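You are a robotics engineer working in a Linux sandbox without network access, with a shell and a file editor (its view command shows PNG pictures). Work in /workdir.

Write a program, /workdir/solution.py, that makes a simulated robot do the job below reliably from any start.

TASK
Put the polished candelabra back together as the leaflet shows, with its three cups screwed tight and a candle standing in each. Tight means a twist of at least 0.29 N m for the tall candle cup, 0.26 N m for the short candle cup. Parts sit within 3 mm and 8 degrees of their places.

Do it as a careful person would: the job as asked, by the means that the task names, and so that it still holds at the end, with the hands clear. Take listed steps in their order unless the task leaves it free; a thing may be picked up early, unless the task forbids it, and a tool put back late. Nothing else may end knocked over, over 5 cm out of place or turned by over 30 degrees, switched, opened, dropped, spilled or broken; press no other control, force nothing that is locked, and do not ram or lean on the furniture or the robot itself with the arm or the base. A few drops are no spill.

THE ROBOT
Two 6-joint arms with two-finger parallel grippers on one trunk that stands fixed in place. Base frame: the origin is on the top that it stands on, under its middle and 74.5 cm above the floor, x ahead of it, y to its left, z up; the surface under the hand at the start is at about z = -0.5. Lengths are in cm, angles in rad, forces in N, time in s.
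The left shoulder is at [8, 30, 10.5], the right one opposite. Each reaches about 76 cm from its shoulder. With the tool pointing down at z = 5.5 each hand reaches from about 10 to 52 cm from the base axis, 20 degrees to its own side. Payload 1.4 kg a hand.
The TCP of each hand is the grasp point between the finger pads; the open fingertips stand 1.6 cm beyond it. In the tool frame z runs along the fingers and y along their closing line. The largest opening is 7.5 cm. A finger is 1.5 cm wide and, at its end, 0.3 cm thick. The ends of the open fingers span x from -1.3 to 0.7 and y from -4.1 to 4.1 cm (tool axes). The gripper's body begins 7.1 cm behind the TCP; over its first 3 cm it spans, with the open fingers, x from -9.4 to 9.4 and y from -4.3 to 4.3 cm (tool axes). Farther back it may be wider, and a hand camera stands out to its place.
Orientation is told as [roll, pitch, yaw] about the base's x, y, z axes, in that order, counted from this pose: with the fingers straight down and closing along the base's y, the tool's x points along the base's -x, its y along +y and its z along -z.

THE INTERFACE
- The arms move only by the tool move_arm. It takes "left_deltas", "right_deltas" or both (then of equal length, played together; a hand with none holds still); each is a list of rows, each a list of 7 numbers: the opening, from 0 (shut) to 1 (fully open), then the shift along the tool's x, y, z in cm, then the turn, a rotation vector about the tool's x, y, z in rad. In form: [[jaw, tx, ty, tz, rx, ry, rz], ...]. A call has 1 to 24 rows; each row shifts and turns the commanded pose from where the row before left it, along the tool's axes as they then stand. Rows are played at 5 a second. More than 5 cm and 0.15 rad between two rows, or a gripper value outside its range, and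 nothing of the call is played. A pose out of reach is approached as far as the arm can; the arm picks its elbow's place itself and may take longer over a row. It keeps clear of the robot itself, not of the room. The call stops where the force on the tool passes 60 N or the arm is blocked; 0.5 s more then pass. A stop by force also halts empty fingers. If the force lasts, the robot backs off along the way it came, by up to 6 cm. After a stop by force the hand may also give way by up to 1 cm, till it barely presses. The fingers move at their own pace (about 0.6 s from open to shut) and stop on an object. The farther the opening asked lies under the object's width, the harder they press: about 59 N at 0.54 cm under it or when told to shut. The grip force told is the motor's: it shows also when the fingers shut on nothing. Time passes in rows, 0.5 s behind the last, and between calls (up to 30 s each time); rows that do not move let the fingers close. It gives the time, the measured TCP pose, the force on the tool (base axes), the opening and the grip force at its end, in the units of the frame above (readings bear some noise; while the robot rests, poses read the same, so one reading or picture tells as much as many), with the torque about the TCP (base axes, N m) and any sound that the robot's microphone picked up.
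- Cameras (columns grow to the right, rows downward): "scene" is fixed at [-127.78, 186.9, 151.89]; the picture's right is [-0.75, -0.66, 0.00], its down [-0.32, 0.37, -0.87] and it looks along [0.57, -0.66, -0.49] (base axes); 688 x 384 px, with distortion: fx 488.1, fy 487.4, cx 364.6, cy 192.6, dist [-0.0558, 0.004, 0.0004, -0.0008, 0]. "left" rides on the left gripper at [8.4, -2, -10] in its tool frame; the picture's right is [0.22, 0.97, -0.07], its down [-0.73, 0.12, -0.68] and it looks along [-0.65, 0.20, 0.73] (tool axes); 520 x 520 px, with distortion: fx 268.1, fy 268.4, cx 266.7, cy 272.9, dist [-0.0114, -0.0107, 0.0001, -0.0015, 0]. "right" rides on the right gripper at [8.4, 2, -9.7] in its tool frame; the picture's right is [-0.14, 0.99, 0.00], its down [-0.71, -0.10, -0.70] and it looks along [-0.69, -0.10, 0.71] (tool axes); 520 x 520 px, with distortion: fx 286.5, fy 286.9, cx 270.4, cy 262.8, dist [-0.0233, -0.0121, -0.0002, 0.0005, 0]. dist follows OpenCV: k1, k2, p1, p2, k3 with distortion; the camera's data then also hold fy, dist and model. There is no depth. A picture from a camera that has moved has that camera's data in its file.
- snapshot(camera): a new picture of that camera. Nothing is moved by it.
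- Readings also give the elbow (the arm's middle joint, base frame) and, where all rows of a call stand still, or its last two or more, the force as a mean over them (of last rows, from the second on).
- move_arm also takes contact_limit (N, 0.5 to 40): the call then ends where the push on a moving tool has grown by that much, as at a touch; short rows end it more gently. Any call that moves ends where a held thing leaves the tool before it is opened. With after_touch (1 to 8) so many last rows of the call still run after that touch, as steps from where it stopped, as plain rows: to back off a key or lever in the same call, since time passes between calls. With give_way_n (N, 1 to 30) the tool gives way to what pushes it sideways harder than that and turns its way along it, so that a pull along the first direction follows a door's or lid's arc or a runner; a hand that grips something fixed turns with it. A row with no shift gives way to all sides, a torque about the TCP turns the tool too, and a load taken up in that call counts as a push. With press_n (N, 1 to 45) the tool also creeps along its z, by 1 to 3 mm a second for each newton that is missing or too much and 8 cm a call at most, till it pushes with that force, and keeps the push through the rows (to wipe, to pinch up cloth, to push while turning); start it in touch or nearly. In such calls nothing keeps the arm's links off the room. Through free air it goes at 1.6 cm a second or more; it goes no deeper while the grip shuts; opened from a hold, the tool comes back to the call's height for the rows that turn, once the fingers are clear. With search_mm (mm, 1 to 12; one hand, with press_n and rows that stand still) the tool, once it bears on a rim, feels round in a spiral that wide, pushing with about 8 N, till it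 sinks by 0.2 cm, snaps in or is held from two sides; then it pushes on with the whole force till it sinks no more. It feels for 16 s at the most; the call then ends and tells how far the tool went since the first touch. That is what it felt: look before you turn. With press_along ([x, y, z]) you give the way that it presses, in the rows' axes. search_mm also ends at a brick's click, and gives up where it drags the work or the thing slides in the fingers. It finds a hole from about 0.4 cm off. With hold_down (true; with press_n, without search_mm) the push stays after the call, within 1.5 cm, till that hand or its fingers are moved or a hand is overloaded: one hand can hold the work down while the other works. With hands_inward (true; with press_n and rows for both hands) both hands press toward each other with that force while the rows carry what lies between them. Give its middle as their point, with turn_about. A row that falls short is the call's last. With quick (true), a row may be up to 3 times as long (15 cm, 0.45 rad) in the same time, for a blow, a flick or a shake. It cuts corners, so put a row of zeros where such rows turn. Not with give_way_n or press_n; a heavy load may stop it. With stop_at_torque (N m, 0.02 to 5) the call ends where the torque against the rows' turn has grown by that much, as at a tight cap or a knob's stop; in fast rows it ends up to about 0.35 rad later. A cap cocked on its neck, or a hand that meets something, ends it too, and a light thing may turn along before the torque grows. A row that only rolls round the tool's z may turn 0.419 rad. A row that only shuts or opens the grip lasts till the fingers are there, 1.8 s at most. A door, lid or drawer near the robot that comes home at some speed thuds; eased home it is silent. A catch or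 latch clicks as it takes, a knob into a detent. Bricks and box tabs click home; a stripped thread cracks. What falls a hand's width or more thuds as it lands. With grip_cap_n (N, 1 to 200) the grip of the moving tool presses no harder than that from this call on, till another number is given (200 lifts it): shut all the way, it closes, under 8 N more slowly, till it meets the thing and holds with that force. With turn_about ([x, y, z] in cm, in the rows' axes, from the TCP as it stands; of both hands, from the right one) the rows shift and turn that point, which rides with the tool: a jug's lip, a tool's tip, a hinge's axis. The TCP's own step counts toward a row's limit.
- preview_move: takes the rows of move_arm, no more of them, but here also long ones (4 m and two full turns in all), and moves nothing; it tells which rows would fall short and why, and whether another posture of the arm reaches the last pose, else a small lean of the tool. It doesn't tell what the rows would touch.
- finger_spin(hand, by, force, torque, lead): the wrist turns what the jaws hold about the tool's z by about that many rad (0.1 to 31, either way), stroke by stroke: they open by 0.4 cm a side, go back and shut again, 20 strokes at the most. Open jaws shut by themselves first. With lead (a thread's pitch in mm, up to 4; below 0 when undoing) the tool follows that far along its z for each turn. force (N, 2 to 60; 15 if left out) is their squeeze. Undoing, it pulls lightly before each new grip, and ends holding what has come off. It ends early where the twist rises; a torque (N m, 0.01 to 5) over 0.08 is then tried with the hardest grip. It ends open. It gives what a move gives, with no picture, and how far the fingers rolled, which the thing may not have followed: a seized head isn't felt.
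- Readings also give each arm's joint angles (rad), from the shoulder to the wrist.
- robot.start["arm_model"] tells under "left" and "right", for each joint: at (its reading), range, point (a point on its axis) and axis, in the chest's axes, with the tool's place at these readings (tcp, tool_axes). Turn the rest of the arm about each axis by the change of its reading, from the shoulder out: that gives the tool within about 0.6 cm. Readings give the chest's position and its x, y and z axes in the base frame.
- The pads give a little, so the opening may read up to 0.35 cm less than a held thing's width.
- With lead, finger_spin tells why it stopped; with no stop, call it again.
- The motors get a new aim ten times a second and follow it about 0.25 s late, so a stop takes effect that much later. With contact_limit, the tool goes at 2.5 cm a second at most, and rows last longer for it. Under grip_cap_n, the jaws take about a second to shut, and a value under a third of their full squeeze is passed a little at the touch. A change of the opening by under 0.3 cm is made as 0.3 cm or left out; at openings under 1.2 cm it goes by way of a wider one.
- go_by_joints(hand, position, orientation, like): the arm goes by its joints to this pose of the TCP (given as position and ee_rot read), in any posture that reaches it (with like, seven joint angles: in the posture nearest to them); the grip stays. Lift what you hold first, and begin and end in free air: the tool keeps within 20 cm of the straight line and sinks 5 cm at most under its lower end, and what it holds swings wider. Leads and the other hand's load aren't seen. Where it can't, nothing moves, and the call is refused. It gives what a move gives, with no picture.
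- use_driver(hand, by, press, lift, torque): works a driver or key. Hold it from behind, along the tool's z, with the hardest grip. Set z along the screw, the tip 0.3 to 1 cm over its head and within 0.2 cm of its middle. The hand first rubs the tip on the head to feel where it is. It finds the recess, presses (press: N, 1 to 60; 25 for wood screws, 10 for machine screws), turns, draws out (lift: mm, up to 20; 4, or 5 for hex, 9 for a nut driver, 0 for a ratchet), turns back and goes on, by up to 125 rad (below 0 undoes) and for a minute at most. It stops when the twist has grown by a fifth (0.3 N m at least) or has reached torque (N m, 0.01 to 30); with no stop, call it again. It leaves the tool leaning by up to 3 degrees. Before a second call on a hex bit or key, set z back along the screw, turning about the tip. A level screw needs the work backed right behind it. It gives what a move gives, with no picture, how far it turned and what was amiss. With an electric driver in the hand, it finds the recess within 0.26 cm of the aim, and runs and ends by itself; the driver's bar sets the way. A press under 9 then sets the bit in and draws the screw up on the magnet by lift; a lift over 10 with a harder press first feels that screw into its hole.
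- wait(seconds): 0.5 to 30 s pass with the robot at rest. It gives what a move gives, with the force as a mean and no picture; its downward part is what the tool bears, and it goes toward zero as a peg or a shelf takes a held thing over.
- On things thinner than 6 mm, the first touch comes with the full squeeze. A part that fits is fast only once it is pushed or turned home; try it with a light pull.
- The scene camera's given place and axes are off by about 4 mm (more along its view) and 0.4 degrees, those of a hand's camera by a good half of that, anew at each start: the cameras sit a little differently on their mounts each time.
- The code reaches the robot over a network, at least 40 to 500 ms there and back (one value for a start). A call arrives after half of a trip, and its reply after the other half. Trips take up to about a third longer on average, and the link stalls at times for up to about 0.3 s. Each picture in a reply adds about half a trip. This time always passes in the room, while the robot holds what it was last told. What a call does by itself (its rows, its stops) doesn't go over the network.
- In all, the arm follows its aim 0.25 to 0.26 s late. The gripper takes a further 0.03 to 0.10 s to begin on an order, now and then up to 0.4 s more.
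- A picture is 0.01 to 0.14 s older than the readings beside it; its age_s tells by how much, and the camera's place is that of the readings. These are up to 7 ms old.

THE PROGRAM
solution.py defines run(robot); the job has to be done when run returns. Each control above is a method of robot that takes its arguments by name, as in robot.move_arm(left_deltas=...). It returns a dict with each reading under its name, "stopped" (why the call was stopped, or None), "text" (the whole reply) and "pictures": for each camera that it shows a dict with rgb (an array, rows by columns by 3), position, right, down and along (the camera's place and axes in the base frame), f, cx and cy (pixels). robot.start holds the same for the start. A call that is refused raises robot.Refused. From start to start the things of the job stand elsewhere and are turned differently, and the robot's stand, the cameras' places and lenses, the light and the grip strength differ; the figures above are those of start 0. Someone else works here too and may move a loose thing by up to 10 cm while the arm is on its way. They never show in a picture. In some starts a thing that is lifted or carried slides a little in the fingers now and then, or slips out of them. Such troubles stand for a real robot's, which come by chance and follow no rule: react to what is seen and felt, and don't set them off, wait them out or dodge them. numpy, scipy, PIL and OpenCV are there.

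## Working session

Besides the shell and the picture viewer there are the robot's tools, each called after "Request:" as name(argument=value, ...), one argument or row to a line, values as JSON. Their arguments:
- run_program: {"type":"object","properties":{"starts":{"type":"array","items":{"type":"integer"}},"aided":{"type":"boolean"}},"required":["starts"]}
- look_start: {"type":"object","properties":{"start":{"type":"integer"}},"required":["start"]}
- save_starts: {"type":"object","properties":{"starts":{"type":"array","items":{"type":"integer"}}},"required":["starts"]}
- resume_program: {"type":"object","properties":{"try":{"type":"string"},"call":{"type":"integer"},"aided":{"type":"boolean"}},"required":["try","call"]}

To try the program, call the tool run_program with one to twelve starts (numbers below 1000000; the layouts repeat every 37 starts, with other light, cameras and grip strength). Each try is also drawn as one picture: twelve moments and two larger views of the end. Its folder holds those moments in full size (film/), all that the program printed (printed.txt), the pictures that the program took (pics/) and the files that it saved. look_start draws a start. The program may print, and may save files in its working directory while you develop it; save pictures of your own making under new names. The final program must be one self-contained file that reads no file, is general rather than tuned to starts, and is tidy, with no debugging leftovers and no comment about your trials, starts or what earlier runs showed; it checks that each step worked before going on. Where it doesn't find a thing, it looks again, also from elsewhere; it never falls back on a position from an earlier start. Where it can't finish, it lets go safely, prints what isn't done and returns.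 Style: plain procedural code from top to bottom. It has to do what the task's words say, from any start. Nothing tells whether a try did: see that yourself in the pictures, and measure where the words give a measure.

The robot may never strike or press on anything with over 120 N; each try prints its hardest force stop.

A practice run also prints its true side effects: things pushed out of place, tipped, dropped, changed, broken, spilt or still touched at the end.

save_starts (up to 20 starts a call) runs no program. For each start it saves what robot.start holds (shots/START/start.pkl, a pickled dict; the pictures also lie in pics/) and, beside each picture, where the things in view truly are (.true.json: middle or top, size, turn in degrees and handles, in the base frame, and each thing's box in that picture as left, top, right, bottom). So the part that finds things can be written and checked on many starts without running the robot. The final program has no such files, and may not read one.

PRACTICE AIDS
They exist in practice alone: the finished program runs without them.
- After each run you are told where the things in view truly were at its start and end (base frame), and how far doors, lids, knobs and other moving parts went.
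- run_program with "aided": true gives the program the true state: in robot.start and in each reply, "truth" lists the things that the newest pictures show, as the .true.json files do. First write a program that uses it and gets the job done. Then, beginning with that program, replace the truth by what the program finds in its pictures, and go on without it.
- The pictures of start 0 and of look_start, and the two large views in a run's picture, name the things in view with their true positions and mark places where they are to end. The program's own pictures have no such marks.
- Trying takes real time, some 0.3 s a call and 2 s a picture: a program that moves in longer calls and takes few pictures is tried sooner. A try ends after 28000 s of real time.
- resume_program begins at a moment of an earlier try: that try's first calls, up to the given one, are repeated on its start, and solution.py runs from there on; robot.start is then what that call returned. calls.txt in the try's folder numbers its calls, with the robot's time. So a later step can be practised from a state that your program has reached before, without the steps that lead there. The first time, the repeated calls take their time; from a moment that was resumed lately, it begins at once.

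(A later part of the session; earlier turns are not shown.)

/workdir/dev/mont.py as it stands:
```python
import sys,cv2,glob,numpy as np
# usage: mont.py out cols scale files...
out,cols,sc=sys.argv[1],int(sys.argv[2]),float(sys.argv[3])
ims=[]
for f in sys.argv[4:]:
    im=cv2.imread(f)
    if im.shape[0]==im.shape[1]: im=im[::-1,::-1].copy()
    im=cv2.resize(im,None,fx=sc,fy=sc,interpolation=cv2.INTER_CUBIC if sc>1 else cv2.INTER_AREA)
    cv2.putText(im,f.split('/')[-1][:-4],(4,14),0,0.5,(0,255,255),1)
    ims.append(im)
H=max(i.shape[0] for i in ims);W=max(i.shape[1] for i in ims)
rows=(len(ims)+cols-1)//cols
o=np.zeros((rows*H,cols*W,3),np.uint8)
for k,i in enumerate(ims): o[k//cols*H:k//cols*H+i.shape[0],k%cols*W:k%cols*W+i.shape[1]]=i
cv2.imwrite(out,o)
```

Request:
run_program(
  starts=[0],
  aided=true,
)

```text
start 0: the program ran to its end; ended at 59 s after 55 calls; force stops 0; side effects: none; picture: runs/004_start0/film.png
truly, at the start (base frame, cm): turned stem middle [19.9, 1.2, 3.2], turned -64.0 degrees; scrolled arm middle [48.1, 20.7, 1.5], turned -94.0 degrees; short striped candle middle [41.3, -16.0, 6.0], turned -115.0 degrees; drip pan middle [30.3, 27.2, 0.9], turned 72.0 degrees; short striped candle middle [41.1, -21.1, 6.0], turned -28.0 degrees; drip pan middle [46.5, -10.6, 0.9], turned 120.0 degrees; short striped candle middle [40.8, -26.3, 6.0], turned -98.0 degrees; tall candle cup middle [19.8, -22.2, 2.9], turned -26.0 degrees; short candle cup middle [28.5, -32.5, 0.9], turned 149.0 degrees; green project board middle [32.9, 3.3, 1.1], turned -93.0 degrees; candelabra foot middle [32.9, 3.3, 5.9], turned -93.0 degrees; candelabra leaflet middle [60.9, 1.9, 12.8], turned -93.0 degrees; yellow t-shirt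 middle [20.2, -54.2, 1.7], its own corners (two of the hem, then the upper outer ends) [[15.1, -56.3, -0.2], [20.7, -53.6, -0.3], [23.2, -60.5, -0.4], [16.4, -42.5, -0.3]], the middle of its top edge [25.0, -50.9, -0.3], 22% lying open
truly, at the end (base frame, cm): turned stem middle [19.9, 1.2, 3.2], turned -64.0 degrees; scrolled arm middle [48.1, 20.7, 1.5], turned -94.0 degrees; short striped candle middle [41.3, -16.0, 6.0], turned -115.0 degrees; drip pan middle [30.3, 27.2, 0.9], turned 72.0 degrees; short striped candle middle [41.1, -21.1, 6.0], turned -28.0 degrees; drip pan middle [46.5, -10.6, 0.9], turned 120.0 degrees; short striped candle middle [40.8, -26.3, 6.0], turned -98.0 degrees; tall candle cup middle [19.8, -22.2, 2.9], turned -26.0 degrees; short candle cup middle [28.5, -32.5, 0.9], turned 149.0 degrees; candelabra foot middle [32.9, 3.3, 5.9], turned -93.0 degrees; green project board middle [32.9, 3.3, 1.1], turned -93.0 degrees; candelabra leaflet middle [60.9, 1.9, 12.8], turned -93.0 degrees
 5.6], 'yaw': -64.0, 'tilt': 0, 'foot_top_z': [0.4, 6.0]}, {'name': 'scrolled arm', 'centre': [48.1, 20.7, 1.5], 'size': [19.4, 5.0, 2.6], 'yaw': -94.0, 'tilt': 0, 'foot_top_z': [0.2, 2.8]}, {'name': 'short striped candle', 'centre': [41.3, -16.0, 6.0], 'size': [2.0, 2.0, 11.3], 'yaw': -115.0, 'tilt': 0, 'foot_top_z': [0.4, 11.7]}, {'name': 'drip pan', 'centre': [30.3, 27.2, 0.9], 'size': [4.9, 4.9, 1.1], 'yaw': 72.0, 'tilt': 0, 'foot_top_z': [0.4, 1.5]}, {'name': 'short striped candle', 'centre': [41.1, -21.1, 6.0], 'size': [2.0, 2.0, 11.3], 'yaw': -28.0, 'tilt': 0, 'foot_top_z': [0.4, 11.7]}, {'name': 'drip pan', 'centre': [46.5, -10.6, 0.9], 'size': [4.9, 4.9, 1.1], 'yaw': 120.0, 'tilt': 0, 'foot_top_z': [0.4, 1.5]}, {'name': 'short striped candle',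 'centre': [40.8, -26.3, 6.0], 'size': [2.0, 2.0, 11.3], 'yaw': -98.0, 'tilt': 0, 'foot_top_z': [0.4, 11.7]}, {'name': 'tall candle cup', 'centre': [19.8, -22.2, 2.9], 'size': [4.7, 4.5, 5.1], 'yaw': -26.0, 'tilt': 0, 'foot_top_z': [0.4, 5.5]}, {'name': 'short candle cup', 'centre': [28.5, -32.5, 0.9], 'size': [3.0, 2.9, 3.8], 'yaw': 149.0, 'tilt': 87, 'foot_top_z': [-0.6, 2.4]}, {'name': 'candelabra foot', 'centre': [32.9, 3.3, 5.9], 'size': [10.5, 10.5, 11.0], 'yaw': -93.0, 'tilt': 0, 'foot_top_z': [0.4, 11.4]}, {'name': 'green project board', 'centre': [32.9, 3.3, 1.1], 'size': [65.8, 32.0, 3.1], 'yaw': -93.0, 'tilt': 0, 'foot_top_z': [-0.5, 2.6]}, {'name': 'candelabra leaflet', 'centre': [60.9, 1.9, 12.8], 'size': [42.0, 19.3, 26.5], 'yaw': -93.0, 'tilt': 0, 'foot_top_z': [-0.5, 26.1]}]
clock: 58.2
left_position: [39.97, 29.68, 11.39]
left_ee_rot: [-0.005, -0.008, 0.002]
left_ft_force: [0.4, -0.5, 0.0]
left_mean force: [-0.06, -0.21, -0.13]
left_ft_torque: [-0.05, 0.0, -0.06]
left_gripper_width: 7.5
left_grasp_force: 0.1
left_joint angles: [0.007, 0.428, 0.0, 1.347, 1.358, 1.566, 0.009]
left_elbow: [18.9, 29.9, 34.5]
right_position: [33.13, -12.01, 17.88]
right_ee_rot: [-0.003, -0.499, 0.597]
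right_ft_force: [1.1, 0.8, -1.0]
right_mean force: [0.1, -0.01, -0.61]
right_ft_torque: [0.01, 0.0, 0.05]
right_gripper_width: 7.5
right_grasp_force: 0.1
right_joint angles: [0.586, -0.075, 0.0, 1.716, 1.0, 1.569, -0.009]
right_elbow: [6.0, -30.01, 36.79]
chest position: [0.01, 0.01, 10.51]
chest axes: [[1.0, 0.0, 0.0], [0.0, 1.0, 0.0], [0.0, 0.0, 1.0]]
right hand would fall short: row 1 (row 1: joint 4 at its end (1 is at the shoulder); short by 16.5 cm and 0.0 rad; no clear posture reaches the last pose from here)
```

```bash
cd /workdir; cat $(ls -d runs/* | tail -1)/printed.txt | head -56
```

```text
/workdir/runs/004_start0 2
right [33, -12, 18] [0, -0.5, 0.6] -> [32.97, -11.86, 18.01] [0.009, -0.499, 0.595] [0.586, -0.075, 0.0, 1.712, 1.005, 1.557, -0.009] None 1.2
[0. 0. 0.] err [ 0.    0.01 -0.  ] [0. 0. 0.] [-0.2, 0.3, 1.3] [0.0, 0.0, 0.01] [1.02, 0.22, 0.38] 2.2 0.71 []
[0. 0. 0.] err [ 0.    0.01 -0.  ] [0. 0. 0.] [1.0, 0.3, 0.0] [0.01, 0.02, -0.04] [0.58, 0.5, 0.47] 4.1 1.36 []
[0.05 0.   0.  ] err [-0.05  0.01 -0.  ] [0. 0. 0.] [1.5, 0.0, 0.2] [0.0, 0.01, 0.0] None 5.1 0.7 []
[0.1 0.  0. ] err [ 0.14 -0.01  0.02] [0.   0.17 0.  ] [-0.2, 0.0, -0.5] [0.01, 0.01, -0.04] None 6.1 1.24 []
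[0.15 0.   0.  ] err [ 0.09 -0.01  0.02] [0.   0.17 0.  ] [-0.2, 0.7, -0.6] [-0.02, 0.04, -0.02] None 7.0 0.73 []
[0.2 0.  0. ] err [0.08 0.02 0.04] [-0.05  0.17 -0.1 ] [1.4, 0.4, 1.1] [0.0, -0.02, 0.01] None 8.0 0.76 []
[0.25 0.   0.  ] err [ 0.19 -0.02  0.01] [-0.05  0.29 -0.1 ] [-0.1, -0.6, -0.6] [-0.01, 0.03, 0.01] None 9.0 0.81 []
[0.3 0.  0. ] err [ 0.12 -0.03 -0.  ] [ 0.03  0.17 -0.05] [-0.5, 0.1, -1.1] [-0.02, 0.02, -0.02] None 10.0 0.77 []
[0.25 0.   0.  ] err [ 0.17 -0.03 -0.  ] [ 0.03  0.17 -0.05] [-0.2, 0.7, 0.0] [0.0, -0.01, 0.0] None 11.1 0.75 []
[0.2 0.  0. ] err [ 0.22 -0.03 -0.  ] [ 0.03  0.17 -0.05] [-0.7, -0.5, -0.5] [0.02, 0.01, -0.02] None 12.1 1.2 []
[0.15 0.   0.  ] err [ 0.27 -0.03 -0.  ] [ 0.03  0.17 -0.05] [-0.3, -0.4, 0.0] [-0.03, -0.01, 0.01] None 13.0 0.8 []
[0.1 0.  0. ] err [ 0.14 -0.02 -0.05] [ 0.06  0.   -0.1 ] [0.0, -0.2, -0.5] [0.07, 0.01, -0.02] None 14.0 0.74 []
[0.05 0.   0.  ] err [ 0.16 -0.   -0.02] [ 0.06  0.   -0.1 ] [-0.9, -1.3, -1.3] [0.02, 0.01, 0.05] None 14.9 0.73 []
[0. 0. 0.] err [ 0.21 -0.   -0.02] [ 0.06  0.   -0.1 ] [-0.3, -0.3, -0.4] [0.04, 0.01, -0.01] None 15.9 0.73 []
[3. 0. 0.] err [ 0.12 -0.04  0.02] [ 0.06  0.17 -0.1 ] [0.5, 1.0, 1.4] [-0.01, 0.0, -0.02] None 17.1 1.01 []
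[3. 0. 0.] err [ 0.13 -0.04  0.03] [ 0.06  0.17 -0.1 ] [0.9, 1.0, 0.5] [-0.01, -0.01, 0.02] [0.27, 0.31, 0.42] 18.7 1.6 []
[0. 0. 0.] err [ 0.    0.04 -0.04] [ 0.   -0.28 -0.2 ] [-1.7, -1.7, -1.6] [0.03, -0.04, -0.02] None 19.9 1.0 []
[0. 0. 0.] err [-0.    0.05 -0.03] [ 0.   -0.28 -0.2 ] [-0.3, -0.8, -0.6] [0.01, 0.01, -0.01] [-0.8, -0.52, -0.42] 21.5 1.17 []
[0.   0.05 0.  ] err [-0.   -0.   -0.03] [ 0.   -0.28 -0.2 ] [-0.9, -0.9, -0.4] [0.03, 0.0, -0.01] None 22.4 0.74 []
[0.  0.1 0. ] err [-0.   -0.05 -0.03] [ 0.   -0.28 -0.2 ] [-0.2, -0.5, -1.0] [0.0, 0.0, -0.03] None 23.4 1.18 []
[0.   0.15 0.  ] err [-0.07 -0.06 -0.04] [ 0.09 -0.28 -0.25] [-0.9, -0.7, 0.0] [0.01, 0.04, 0.02] None 24.3 0.76 []
[0.  0.2 0. ] err [-0.07 -0.06 -0.04] [ 0.09 -0.28 -0.35] [0.9, 0.8, 1.2] [0.0, -0.01, 0.02] None 25.3 0.82 []
[0.   0.25 0.  ] err [-0.06 -0.11 -0.03] [ 0.09 -0.28 -0.35] [0.0, -1.2, 0.2] [-0.01, -0.01, 0.01] None 26.3 0.74 []
[0.  0.3 0. ] err [-0.04 -0.12 -0.02] [ 0.1  -0.28 -0.45] [0.6, 0.5, 0.5] [0.01, -0.01, 0.0] None 27.2 0.75 []
[0.   0.25 0.  ] err [-0.04 -0.07 -0.02] [ 0.1  -0.28 -0.45] [-0.2, -0.8, 0.3] [0.01, 0.02, 0.02] None 28.2 0.72 []
[0.  0.2 0. ] err [-0.05 -0.06 -0.02] [ 0.1  -0.28 -0.45] [1.1, -1.1, 0.2] [-0.01, 0.0, 0.0] None 29.1 1.17 []
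[0.   0.15 0.  ] err [-0.05 -0.05 -0.02] [ 0.09 -0.34 -0.35] [0.4, 0.3, 0.6] [0.01, 0.0, 0.03] None 30.1 0.73 []
[0.  0.1 0. ] err [-0.05 -0.04 -0.02] [ 0.21 -0.28 -0.25] [-1.1, 0.4, -0.8] [0.04, 0.03, -0.04] None 31.0 0.72 []
[0.   0.05 0.  ] err [-0.05 -0.03 -0.02] [ 0.21 -0.28 -0.25] [-0.2, 1.3, 0.1] [-0.04, 0.01, -0.01] None 32.0 0.79 []
[0. 0. 0.] err [-0.06 -0.01 -0.01] [ 0.18 -0.29 -0.2 ] [-0.7, 0.3, 0.6] [-0.03, 0.02, -0.03] None 33.0 0.77 []
[0. 3. 0.] err [ 0.08 -0.05 -0.02] [ 0.13 -0.23 -0.6 ] [-0.8, -0.6, -0.6] [0.02, -0.02, -0.01] None 34.2 0.92 []
[0. 3. 0.] err [ 0.08 -0.04 -0.01] [ 0.13 -0.23 -0.6 ] [-0.8, 0.4, -1.4] [0.01, -0.01, -0.01] [-0.35, -0.67, -0.69] 35.7 1.5 []
[0. 0. 0.] err [-0.   -0.22  0.03] [ 0.74 -0.11 -0.  ] [0.2, -0.9, 0.2] [-0.03, -0.03, -0.02] None 36.9 0.99 []
[0. 0. 0.] err [ 0.   -0.23  0.03] [ 0.74 -0.11 -0.  ] [0.6, 0.4, 0.6] [-0.01, 0.0, 0.03] [0.63, 0.69, 0.39] 38.5 1.2 []
[0.   0.   0.05] err [ 0.   -0.23 -0.02] [ 0.74 -0.11 -0.  ] [0.9, 0.6, 0.9] [0.0, -0.02, -0.01] None 39.4 0.76 []
[0.  0.  0.1] err [ 0.03 -0.21 -0.03] [ 0.74 -0.    0.  ] [0.2, 0.1, 0.6] [-0.02, -0.01, 0.0] None 40.4 1.06 []
[0.   0.   0.15] err [ 0.03 -0.21 -0.08] [ 0.74 -0.    0.  ] [0.2, 0.2, 0.7] [-0.02, 0.02, 0.01] None 41.3 0.73 []
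[0.  0.  0.2] err [ 0.12 -0.2  -0.08] [0.74 0.11 0.  ] [0.9, 0.2, 1.4] [0.0, 0.01, -0.01] None 42.3 0.77 []
[0.   0.   0.25] err [ 0.16 -0.15 -0.05] [ 0.69  0.17 -0.1 ] [-0.7, 0.4, 0.6] [-0.01, 0.0, 0.0] None 43.3 0.75 []
[0.  0.  0.3] err [ 0.16 -0.15 -0.11] [ 0.69  0.17 -0.1 ] [0.3, -0.6, 0.2] [0.0, -0.01, -0.02] None 44.2 0.8 []
[0.   0.   0.25] err [ 0.16 -0.15 -0.06] [ 0.69  0.17 -0.1 ] [1.2, -0.1, -0.2] [0.01, 0.0, -0.01] None 45.2 0.8 []
[0.  0.  0.2] err [ 0.16 -0.21 -0.  ] [ 0.72  0.17 -0.05] [0.0, 1.0, 0.7] [0.02, -0.01, -0.04] None 46.2 1.07 []
[0.   0.   0.15] err [ 0.11 -0.18  0.02] [ 0.63  0.11 -0.1 ] [-0.7, -0.3, -0.3] [0.01, 0.05, 0.0] None 47.2 0.77 []
[0.  0.  0.1] err [ 0.11 -0.18  0.07] [ 0.63  0.11 -0.1 ] [0.4, 0.2, -2.0] [-0.02, -0.01, 0.03] None 48.1 0.75 []
[0.   0.   0.05] err [ 0.11 -0.18  0.1 ] [ 0.63  0.11 -0.1 ] [-0.2, 0.5, 0.8] [0.02, -0.02, -0.03] None 49.2 0.76 []
[0. 0. 0.] err [ 0.11 -0.18  0.15] [ 0.63  0.11 -0.1 ] [0.2, -0.8, -0.7] [0.01, 0.0, 0.0] None 50.2 0.79 []
[0. 0. 3.] err [ 0.01 -0.19 -0.11] [ 0.63  0.   -0.1 ] [0.8, 0.0, 0.4] [0.0, 0.02, -0.02] None 51.3 0.94 []
[0. 0. 3.] err [ 0.01 -0.19 -0.11] [ 0.63  0.   -0.1 ] [-0.1, -0.7, 0.3] [0.03, 0.0, -0.01] [-0.07, -0.02, 0.64] 52.9 1.63 []
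[0. 0. 0.] err [ 0.03 -0.22  0.15] [ 0.63  0.   -0.1 ] [-0.4, 0.1, -0.7] [0.03, -0.04, -0.02] None 54.0 0.97 []
[0. 0. 0.] err [ 0.02 -0.22  0.14] [ 0.63  0.   -0.1 ] [-0.9, -0.5, -0.3] [0.01, -0.03, -0.05] [0.08, 0.04, -0.57] 55.7 1.24 []
1.917611837387085
1.0122942924499512
[{'name': 'turned stem', 'centre': [19.9, 1.2, 3.2], 'size': [3.6, 3.4, 5.6], 'yaw': -64.0, 'tilt': 0, 'foot_top_z': [0.4, 6.0]}, {'name': 'scrolled arm', 'centre': [48.1, 20.7, 1.5], 'size': [19.4, 5.0, 2.6], 'yaw': -94.0, 'tilt': 0, 'foot_top_z': [0.2, 2.8]}, {'name': 'short striped candle', 'centre': [41.3, -16.0, 6.0], 'size': [2.0, 2.0, 11.3], 'yaw': -115.0, 'tilt': 0, 'foot_top_z': [0.4, 11.7]}, {'name': 'drip pan', 'centre': [30.3, 27.2, 0.9], 'size': [4.9, 4.9, 1.1], 'yaw': 72.0, 'tilt': 0, 'foot_top_z': [0.4, 1.5]}, {'name': 'short striped candle', 'centre': [41.1, -21.1, 6.0], 'size': [2.0, 2.0, 11.3], 'yaw': -28.0, 'tilt': 0, 'foot_top_z': [0.4, 11.7]}, {'name': 'drip pan', 'centre': [46.5, -10.6, 0.9], 'size': [4.9, 4.9, 1.1], 'yaw': 120.0, 'tilt': 0, 'foot_top_z': [0.4, 1.5]}, {'name': 'short striped candle', 'centre': [40.8, -26.3, 6.0], 'size': [2.0, 2.0, 11.3], 'yaw': -98.0, 'tilt': 0, 'foot_top_z': [0.4, 11.7]}, {'name': 'tall candle cup', 'centre': [19.8, -22.2, 2.9], 'size': [4.7, 4.5, 5.1], 'yaw': -26.0, 'tilt': 0, 'foot_top_z': [0.4, 5.5]}, {'name': 'short candle cup', 'centre': [28.5, -32.5, 0.9], 'size': [3.0, 2.9, 3.8], 'yaw': 149.0, 'tilt': 87, 'foot_top_z': [-0.6, 2.4]}, {'name': 'candelabra foot', 'centre': [32.9, 3.3, 5.9], 'size': [10.5, 10.5, 11.0], 'yaw': -93.0, 'tilt': 0, 'foot_top_z': [0.4, 11.4]}, {'name': 'green project board', 'centre': [32.9, 3.3, 1.1], 'size': [65.8, 32.0, 3.1], 'yaw': -93.0, 'tilt': 0, 'foot_top_z': [-0.5, 2.6]}, {'name': 'candelabra leaflet',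 'centre': [60.9, 1.9, 12.8], 'size': [42.0, 19.3, 26.5], 'yaw': -93.0, 'tilt': 0, 'foot_top_z': [-0.5, 26.1]}]
clock: 58.2
```

```bash
cd /workdir; cat > dev/kin.py <<'E'
import time
import cv2
import numpy as np
from scipy.spatial.transform import Rotation as Rot

DOWN = np.diag([-1.0, 1.0, -1.0])
SIDE = {'left': 1.0, 'right': -1.0}
UPPER, FORE, FORE_BEND, WRIST, TCP_IN_WRIST = 26.40, 25.226, 0.2403, 7.40, np.array([4.40, 0.0, 16.63])


def rot_of(rpy):
    return Rot.from_euler('xyz', rpy).as_matrix() @ DOWN


def rpy_of(R):
    return Rot.from_matrix(R @ DOWN.T).as_euler('xyz')


def rv(v):
    return Rot.from_rotvec(v).as_matrix()


def rax(i, a):
    a = np.asarray(a, float)
    R = np.zeros(a.shape + (3, 3))
    j, k = (i + 1) % 3, (i + 2) % 3
    R[..., i, i] = 1
    R[..., j, j] = R[..., k, k] = np.cos(a)
    R[..., k, j] = np.sin(a)
    R[..., j, k] = -np.sin(a)
    return R


def fk(h, q):
    q = np.asarray(q, float)
    a = np.moveaxis(q, -1, 0)
    out = np.stack([np.cos(a[0]), np.sin(a[0]), 0 * a[0]], -1)
    up = np.array([0, 0, 1.0])
    pts = [np.array([6, 30 * SIDE[h], 10.5]) + 2 * out]
    for length, t in (UPPER, a[1]), (FORE, a[1] + a[2] - FORE_BEND), (WRIST, a[1] + a[2] + a[3]):
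        pts.append(pts[-1] + length * (np.sin(t)[..., None] * out + np.cos(t)[..., None] * up))
    R = rax(2, a[0]) @ rax(1, a[1] + a[2] + a[3] - np.pi) @ rax(0, -a[4]) @ DOWN @ rax(2, a[5])
    return pts[-1] + R @ TCP_IN_WRIST, R, np.stack(pts, -2)


LO = np.array([-2.5, -1.536, 0.035, -1.536, -1.536, -2.059])
HI = np.array([2.5, 2.059, 3.054, 1.536, 1.536, 2.059])


def ik(h, p, R):
    w = p - R @ TCP_IN_WRIST - np.array([6, 30 * SIDE[h], 10.5])
    a0 = np.arctan2(w[..., 1], w[..., 0])
    M = rax(2, -a0) @ R @ DOWN
    pitch = np.arctan2(M[..., 0, 2], M[..., 2, 2]) + np.pi
    a4 = np.arcsin(np.clip(M[..., 1, 2], -1, 1))
    a5 = -np.arctan2(M[..., 1, 0], M[..., 1, 1])
    r = np.hypot(w[..., 0], w[..., 1]) - 2 - WRIST * np.sin(pitch)
    z = w[..., 2] - WRIST * np.cos(pitch)
    c = (r * r + z * z - UPPER ** 2 - FORE ** 2) / (2 * UPPER * FORE)
    e = np.arccos(np.clip(c, -1, 1))
    a1 = np.arctan2(r, z) - np.arctan2(FORE * np.sin(e), UPPER + FORE * np.cos(e))
    a2 = e + FORE_BEND
    q = np.stack([a0, a1, a2, pitch - a1 - a2, a4, a5], -1)
    return q, np.minimum(np.minimum(q - LO, HI - q).min(-1), 0.97 - c)


def pose(r, h):
    return np.array(r[h + '_position'], float), rot_of(r[h + '_ee_rot'])
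E
cat > /tmp/t.py <<'E'
import sys; sys.path.insert(0,'dev')
from kin import *
np.set_printoptions(precision=4,suppress=True,linewidth=200)
import re
for l in open('runs/003_start0/printed.txt'):
    m=re.match(r'(\w+) .*-> (\[.*?\]) (\[.*?\]) (\[.*?\])',l)
    if m:
        h=m[1];p,e,j=[np.array(eval(m[i])) for i in (2,3,4)]
        s=-SIDE[h]
        q=np.array([s*j[0],j[1],j[3],j[4],s*(j[5]-np.pi/2),s*j[6]])
        qq,mg=ik(h,p,rot_of(e))
        print(h,qq-q,fk(h,q)[0]-p,np.abs(fk(h,qq)[0]-p).max().round(6),mg.round(2))
E
python3 /tmp/t.py
```

```text
right [-0.     -0.0001  0.0003  0.0005 -0.0004 -0.0023] [0.0174 0.0091 0.0108] 0.0 0.33
right [-0.0004 -0.0006  0.0011 -0.0021 -0.001  -0.0018] [-0.0248 -0.0049 -0.0073] 0.0 0.22
right [ 0.001   0.0021 -0.0026  0.0024 -0.0003 -0.0001] [ 0.0222 -0.0482  0.0328] 0.0 0.36
right [ 0.0001 -0.0041  0.0092 -0.0044 -0.0017 -0.0013] [ 0.0314 -0.0121  0.0341] 0.0 -0.02
right [ 0.0006  0.0009 -0.0021  0.0015  0.0013  0.0024] [-0.0038 -0.0264 -0.0167] 0.0 0.36
right [-0.0003 -0.0006  0.0013  0.0004  0.0004 -0.0004] [0.0286 0.0298 0.0153] 0.0 0.02
right [ 0.0002 -0.0004 -0.0002 -0.0002  0.0005  0.0002] [-0.0062 -0.0033 -0.0154] 0.0 0.04
right [-0.      0.0005  0.0007 -0.0004  0.0015  0.001 ] [-0.0146  0.0195  0.0245] 0.0 0.23
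right [ 0.0002 -0.0002 -0.0002 -0.0004 -0.0006  0.0002] [-0.0041 -0.018  -0.0053] 0.0 0.14
left [-0.0015  0.0013 -0.0016  0.0009  0.0001 -0.0006] [-0.0052  0.0525 -0.0056] 0.0 0.33
left [ 0.0002 -0.0013  0.0014 -0.0012 -0.0003  0.0002] [ 0.0002 -0.0149 -0.0203] 0.0 0.28
left [-0.0007 -0.0006  0.0024 -0.0013  0.0004 -0.0002] [0.0316 0.0269 0.043 ] 0.0 0.43
left [-0.0005 -0.001   0.0009 -0.0012  0.0005  0.0014] [ 0.0089  0.026  -0.0236] 0.0 0.72
left [-0.0005 -0.001   0.0016  0.     -0.0016  0.0005] [ 0.0348 -0.0215  0.002 ] 0.0 0.2
left [ 0.002  -0.0004  0.0002  0.0003  0.0004 -0.    ] [ 0.0062 -0.0364 -0.0008] 0.0 0.01
left [-0.0007 -0.0007  0.001   0.0005  0.0003 -0.0007] [ 0.0458 -0.0052  0.0016] 0.0 0.1
```

```bash
cd /workdir; cat > dev/exp0.py <<'E'

import pickle, os
np.set_printoptions(precision=2, suppress=True, linewidth=200)
CMD = {}; JAW = {'left': 1.0, 'right': 1.0}; LAST = {}; SHOTS = []
LOG = open('log.txt', 'w')
def log(*a): print(*a, file=LOG, flush=True)
def begin(robot):
    LAST['r'] = robot.start
    for h in SIDE: CMD[h] = pose(robot.start, h)
def play(robot, h, poses, **kw):
    rows = []; p, R = CMD[h]
    for p1, R1 in poses:
        rows.append([JAW[h], *(R.T @ (p1 - p)).tolist(), *Rot.from_matrix(R.T @ R1).as_rotvec().tolist()]); p, R = p1, R1
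    for i in range(0, len(rows), 24):
        r = robot.move_arm(**{h + '_deltas': rows[i:i + 24]}, **kw)
        if r['stopped']: log('STOP', r['stopped']); break
    CMD[h] = p, R; LAST['r'] = r
    return r
def jmove(robot, h, *goals):
    poses = []; q0 = ik(h, *CMD[h])[0]
    for p, R in goals:
        q1 = ik(h, np.array(p, float), R)[0]
        for n in range(1, 99):
            P, Rs, _ = fk(h, np.linspace(q0, q1, n + 1))
            if np.linalg.norm(np.diff(P, axis=0), axis=1).max() < 4.9 and Rot.from_matrix(Rs[1:] @ Rs[:-1].transpose(0, 2, 1)).magnitude().max() < 0.148: break
        poses += list(zip(P[1:], Rs[1:])); q0 = q1
    return play(robot, h, poses)
def snap(robot, h, tag=''):
    s = robot.snapshot(camera=h)
    SHOTS.append(dict(h=h, tag=tag, pic=s['pictures'][h], r={k: v for k, v in LAST['r'].items() if k not in ('pictures', 'text')}, truth=s.get('truth'), cmd=dict(CMD)))
    return s
def dump(): pickle.dump(SHOTS, open('shots.pkl', 'wb'))
def cam_in_tool(robot, h):
    p, R = pose(robot.start, h); c = robot.start['pictures'][h]
    return R.T @ (c['position'] - p), R.T @ np.c_[c['right'], c['down'], c['along']]
E
cat dev/kin.py dev/exp0.py > solution.py; cat >> solution.py <<'E'
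def run(robot):
    begin(robot)
    rng = np.random.default_rng(1)
    foot = [np.array(t['centre']) for t in robot.start['truth'] if t['name'] == 'candelabra foot'][0]
    park = {h: fk(h, [0.1 * SIDE[h], -0.7, 1.9, 1.1, 0, 0])[:2] for h in SIDE}
    log(park)
    for h in SIDE:
        snap(robot, h, 'start')
        jmove(robot, h, ([36, CMD[h][0][1], 22], rot_of([0, -0.5, 0])), park[h])
    for h in SIDE:
        cp, cR = cam_in_tool(robot, h)
        q = rng.uniform([-1.4, -1, 0.6, 0, -0.9, -1.9], [1.4, 1, 2.6, 1.5, 0.9, 1.9], (40000, 6))
        p, R, _ = fk(h, q)
        c = p + R @ cp; d = R @ cR[:, 2]
        hit = c - d * (c[:, 2] / d[:, 2])[:, None]
        ok = (p[:, 2] > 17) & (p[:, 2] < 28) & (c[:, 2] > 21) & (p[:, 0] > 20) & (p[:, 0] < 44) & (c[:, 0] > 15) & (c[:, 0] < 48) & (d[:, 2] < -0.35) & (np.abs(hit[:, 0] - foot[0]) < 25) & (np.abs(hit[:, 1] - foot[1]) < 30) & (ik(h, p, R)[1] > 0.05)
        qs = list(q[ok][:22]); cur = ik(h, *CMD[h])[0]
        while qs:
            k = np.argmin([np.abs(x - cur).max() for x in qs]); cur = qs.pop(k)
            r = jmove(robot, h, fk(h, cur)[:2])
            log(h, cur, pose(r, h)[0] - CMD[h][0], r['clock'])
            snap(robot, h)
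        jmove(robot, h, park[h])
    dump()
E
```

```text
(no output)
```

Request:
run_program(
  starts=[0,4,7],
  aided=true,
)

```text
start 0: the program ran to its end; ended at 114 s after 95 calls; force stops 0; side effects: none; picture: runs/005_start0/film.png
truly, at the start (base frame, cm): turned stem middle [19.9, 1.2, 3.2], turned -64.0 degrees; scrolled arm middle [48.1, 20.7, 1.5], turned -94.0 degrees; short striped candle middle [41.3, -16.0, 6.0], turned -115.0 degrees; drip pan middle [30.3, 27.2, 0.9], turned 72.0 degrees; short striped candle middle [41.1, -21.1, 6.0], turned -28.0 degrees; drip pan middle [46.5, -10.6, 0.9], turned 120.0 degrees; short striped candle middle [40.8, -26.3, 6.0], turned -98.0 degrees; tall candle cup middle [19.8, -22.2, 2.9], turned -26.0 degrees; short candle cup middle [28.5, -32.5, 0.9], turned 149.0 degrees; green project board middle [32.9, 3.3, 1.1], turned -93.0 degrees; candelabra foot middle [32.9, 3.3, 5.9], turned -93.0 degrees; candelabra leaflet middle [60.9, 1.9, 12.8], turned -93.0 degrees; yellow t-shirt middle [20.2, -54.2, 1.7], its own corners (two of the hem, then the upper outer ends) [[15.1, -56.3, -0.2], [20.7, -53.6, -0.3], [23.2, -60.5, -0.4], [16.4, -42.5, -0.3]], the middle of its top edge [25.0, -50.9, -0.3], 22% lying open
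truly, at the end (base frame, cm): turned stem middle [19.9, 1.2, 3.2], turned -64.0 degrees; scrolled arm middle [48.1, 20.7, 1.5], turned -94.0 degrees; short striped candle middle [41.3, -16.0, 6.0], turned -115.0 degrees; drip pan middle [30.3, 27.2, 0.9], turned 72.0 degrees; short striped candle middle [41.1, -21.1, 6.0], turned -28.0 degrees; drip pan middle [46.5, -10.6, 0.9], turned 120.0 degrees; short striped candle middle [40.8, -26.3, 6.0], turned -98.0 degrees; tall candle cup middle [19.8, -22.2, 2.9], turned -26.0 degrees; short candle cup middle [28.5, -32.5, 0.9], turned 149.0 degrees; yellow t-shirt middle [20.2, -54.2, 1.7], its own corners (two of the hem, then the upper outer ends) [[15.1, -56.3, -0.2], [20.7, -53.6, -0.3], [23.2, -60.5, -0.4], [16.4, -42.5, -0.3]], the middle of its top edge [25.0, -50.9, -0.3], 22% lying open; candelabra foot middle [32.9, 3.3, 5.9], turned -93.0 degrees; green project board middle [32.9, 3.3, 1.1], turned -93.0 degrees; tumbler middle [29.9, 75.5, 21.6], turned 177.0 degrees

start 4: the program ran to its end; ended at 106 s after 94 calls; force stops 0; side effects: none; picture: runs/005_start4/film.png
truly, at the start (base frame, cm): turned stem middle [12.7, 20.7, 1.1], turned 87.0 degrees; scrolled arm middle [48.8, 30.5, 1.5], turned -87.0 degrees; short striped candle middle [44.2, -10.3, 6.0], turned 140.0 degrees; drip pan middle [31.8, 22.5, 0.9], turned -110.0 degrees; short striped candle middle [44.0, -15.5, 6.0], turned 112.0 degrees; drip pan middle [35.9, -6.6, 0.9], turned 16.0 degrees; short striped candle middle [43.8, -20.6, 6.0], turned 127.0 degrees; tall candle cup middle [21.1, -5.1, 2.9], turned -67.0 degrees; short candle cup middle [21.0, 37.9, 1.7], turned -161.0 degrees; short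 candle cup middle [22.1, -21.8, 1.7], turned -162.0 degrees; candelabra foot middle [35.5, 8.7, 5.8], turned -92.0 degrees; green project board middle [35.5, 8.7, 1.0], turned -92.0 degrees; yellow t-shirt middle [23.6, -48.9, 1.7], its own corners (two of the hem, then the upper outer ends) [[18.5, -51.1, -0.2], [24.0, -48.4, -0.3], [26.6, -55.2, -0.4], [19.6, -37.3, -0.4]], the middle of its top edge [28.3, -45.6, -0.3], 22% lying open; candelabra leaflet middle [63.5, 7.7, 12.8], turned -92.0 degrees
truly, at the end (base frame, cm): turned stem middle [12.7, 20.7, 1.1], turned 87.0 degrees; scrolled arm middle [48.8, 30.5, 1.5], turned -87.0 degrees; short striped candle middle [44.2, -10.3, 6.0], turned 140.0 degrees; drip pan middle [31.8, 22.5, 0.9], turned -110.0 degrees; short striped candle middle [44.0, -15.5, 6.0], turned 112.0 degrees; drip pan middle [35.9, -6.6, 0.9], turned 16.0 degrees; short striped candle middle [43.8, -20.6, 6.0], turned 127.0 degrees; tall candle cup middle [21.1, -5.1, 2.9], turned -67.0 degrees; short candle cup middle [21.0, 37.9, 1.7], turned -161.0 degrees; short candle cup middle [22.1, -21.8, 1.7], turned -162.0 degrees; yellow t-shirt middle [23.6, -48.9, 1.7], its own corners (two of the hem, then the upper outer ends) [[18.5, -51.1, -0.2], [24.0, -48.4, -0.3], [26.6, -55.2, -0.4], [19.6, -37.3, -0.4]], the middle of its top edge [28.3, -45.6, -0.3], 22% lying open; candelabra foot middle [35.5, 8.7, 5.8], turned -92.0 degrees; green project board middle [35.5, 8.7, 1.0], turned -92.0 degrees

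start 7: the program ran to its end; ended at 95 s after 94 calls; force stops 0; side effects: none; picture: runs/005_start7/film.png
truly, at the start (base frame, cm): turned stem middle [17.6, -14.1, 3.0], turned 48.0 degrees; scrolled arm middle [36.8, 16.7, 1.2], turned -74.0 degrees; short striped candle middle [44.1, -23.0, 5.9], turned 87.0 degrees; drip pan middle [28.2, 20.9, 0.6], turned 70.0 degrees; short striped candle middle [44.5, -28.4, 5.9], turned 67.0 degrees; drip pan middle [42.5, 0.0, 0.6], turned 133.0 degrees; short striped candle middle [45.0, -33.8, 5.9], turned -125.0 degrees; tall candle cup middle [11.5, -3.4, 1.3], turned 147.0 degrees; short candle cup middle [16.9, 13.6, 1.4], turned -41.0 degrees; short candle cup middle [19.8, -30.2, 1.4], turned 172.0 degrees; green project board middle [32.5, -4.3, 0.7], turned -85.0 degrees; candelabra foot middle [32.5, -4.3, 5.8], turned -85.0 degrees; candelabra leaflet middle [60.5, -0.3, 12.4], turned -85.0 degrees; yellow t-shirt middle [27.9, -62.9, 1.3], its own corners (two of the hem, then the upper outer ends) [[23.1, -65.7, -0.6], [28.2, -62.3, -0.7], [31.7, -68.8, -0.8], [22.5, -51.9, -0.7]], the middle of its top edge [32.1, -59.0, -0.7], 22% lying open
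truly, at the end (base frame, cm): turned stem middle [17.6, -14.1, 3.0], turned 48.0 degrees; scrolled arm middle [36.8, 16.7, 1.2], turned -74.0 degrees; short striped candle middle [44.1, -23.0, 5.9], turned 87.0 degrees; drip pan middle [28.2, 20.9, 0.6], turned 70.0 degrees; short striped candle middle [44.5, -28.4, 5.9], turned 67.0 degrees; drip pan middle [42.5, 0.0, 0.6], turned 133.0 degrees; short striped candle middle [45.0, -33.8, 5.9], turned -125.0 degrees; tall candle cup middle [11.5, -3.4, 1.3], turned 147.0 degrees; short candle cup middle [16.9, 13.6, 1.4], turned -41.0 degrees; short candle cup middle [19.8, -30.2, 1.4], turned 172.0 degrees; candelabra foot middle [32.5, -4.3, 5.8], turned -85.0 degrees; green project board middle [32.5, -4.3, 0.7], turned -85.0 degrees; yellow t-shirt middle [27.9, -62.9, 1.3], its own corners (two of the hem, then the upper outer ends) [[23.1, -65.7, -0.6], [28.2, -62.3, -0.7], [31.7, -68.8, -0.8], [22.5, -51.9, -0.7]], the middle of its top edge [32.1, -59.0, -0.7], 22% lying open; tumbler middle [20.3, 72.9, 21.1], turned 152.0 degrees
```

```bash
cd /workdir; ls -la --time-style=full-iso runs/00[567]*/shots.pkl runs/00[567]*/solution.py; head -20 runs/005_start0/log.txt; python3 dev/mont.py /tmp/a.png 6 0.5 $(ls runs/006_start4/pics/*.png | grep -v 000_ | awk 'NR%2==0')
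```

```text
-rw-r--r-- 1 agent agent 37601107 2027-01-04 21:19:02.603658931 +0000 runs/005_start0/shots.pkl
-rw-r--r-- 1 agent agent     5211 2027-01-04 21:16:59.743625432 +0000 runs/005_start0/solution.py
-rw-r--r-- 1 agent agent 37600125 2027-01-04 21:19:28.095660006 +0000 runs/005_start4/shots.pkl
-rw-r--r-- 1 agent agent     5211 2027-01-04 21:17:33.318545067 +0000 runs/005_start4/solution.py
-rw-r--r-- 1 agent agent 37604983 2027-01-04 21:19:21.719659737 +0000 runs/005_start7/shots.pkl
-rw-r--r-- 1 agent agent     5211 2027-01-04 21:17:33.180254718 +0000 runs/005_start7/solution.py
{'left': (array([26.54, 32.06, 25.87]), array([[-0.66, -0.1 ,  0.74],
       [-0.07,  1.  ,  0.07],
       [-0.75,  0.  , -0.67]])), 'right': (array([ 26.54, -32.06,  25.87]), array([[-0.66,  0.1 ,  0.74],
       [ 0.07,  1.  , -0.07],
       [-0.75,  0.  , -0.67]]))}
left [-0.53 -0.43  2.01  1.11  0.02  0.89] [-0.11  0.06  0.02] 8.5
left [-1.05 -0.08  1.76  1.37 -0.58  0.71] [-0.   -0.06 -0.05] 10.7
left [-0.72 -0.53  2.2   1.04 -0.78  1.19] [-0.19 -0.06 -0.02] 12.5
left [-0.69 -0.23  2.    1.11 -0.62  1.34] [-0.02  0.    0.03] 14.2
left [ 0.03 -0.68  2.17  1.39 -0.31  1.74] [0.11 0.06 0.07] 16.3
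left [-0.2   0.14  1.49  1.27  0.2   1.64] [-0.08  0.22  0.  ] 18.7
left [-0.84  0.4   1.01  1.35  0.27 -0.51] [0.03 0.1  0.08] 22.1
left [-0.44  0.27  1.42  1.04  0.5  -0.65] [-0.03  0.19 -0.19] 24.0
left [-0.08  0.38  1.28  1.39  0.65 -0.74] [-0.07  0.17 -0.15] 26.0
left [-0.69  0.67  1.06  0.92  0.76 -1.24] [-0.12  0.2  -0.12] 28.5
left [-0.69  0.46  1.05  1.26  0.36 -1.41] [-0.04  0.05 -0.12] 30.6
left [-0.89  0.74  0.8   0.97  0.32 -0.97] [-0.1   0.1   0.06] 32.8
left [-0.83  0.3   1.34  1.16  0.26 -0.93] [-0.03  0.04 -0.09] 34.7
left [-0.82  0.12  1.56  0.92  0.73 -1.67] [ 0.06  0.13 -0.21] 37.0
left [-0.66  0.34  1.33  0.57  0.49 -1.74] [-0.19  0.1  -0.04] 38.9ls: cannot access 'runs/006_start4/pics/*.png': No such file or directory
Traceback (most recent call last):
  File "/workdir/dev/mont.py", line 11, in <module>
    H=max(i.shape[0] for i in ims);W=max(i.shape[1] for i in ims)
ValueError: max() iterable argument is empty
```

View /tmp/a.png

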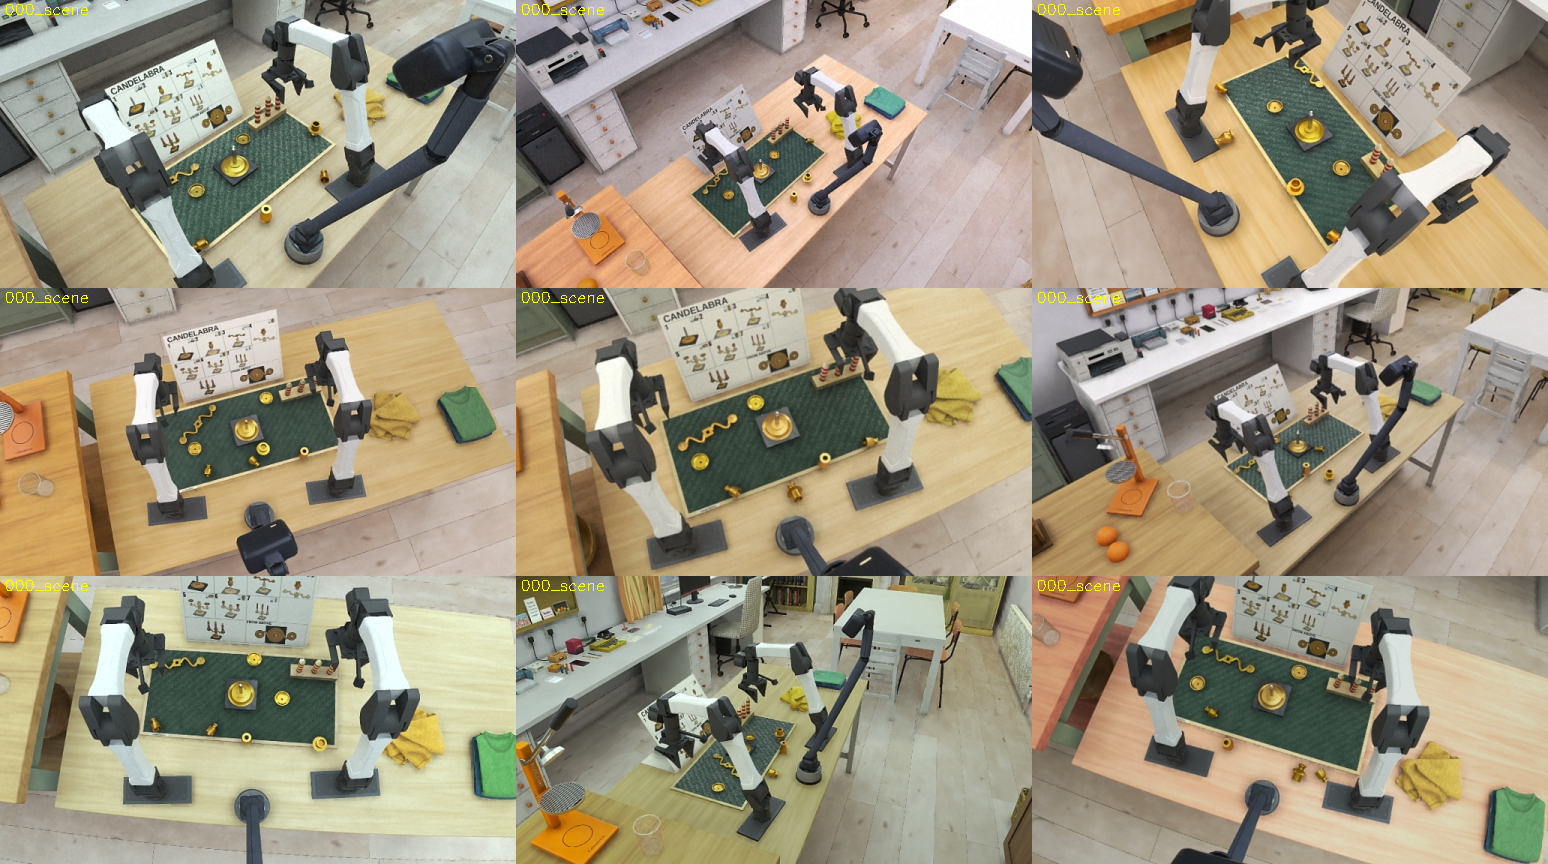

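```bash
cd /workdir; df -h . | tail -1; python3 dev/mont.py /tmp/a.png 6 0.5 $(ls runs/005_start4/pics/*.png | grep -v 000_ | awk 'NR%2==0')
```

```text
/dev/vda        252G  1.6G   80G   2% /
```

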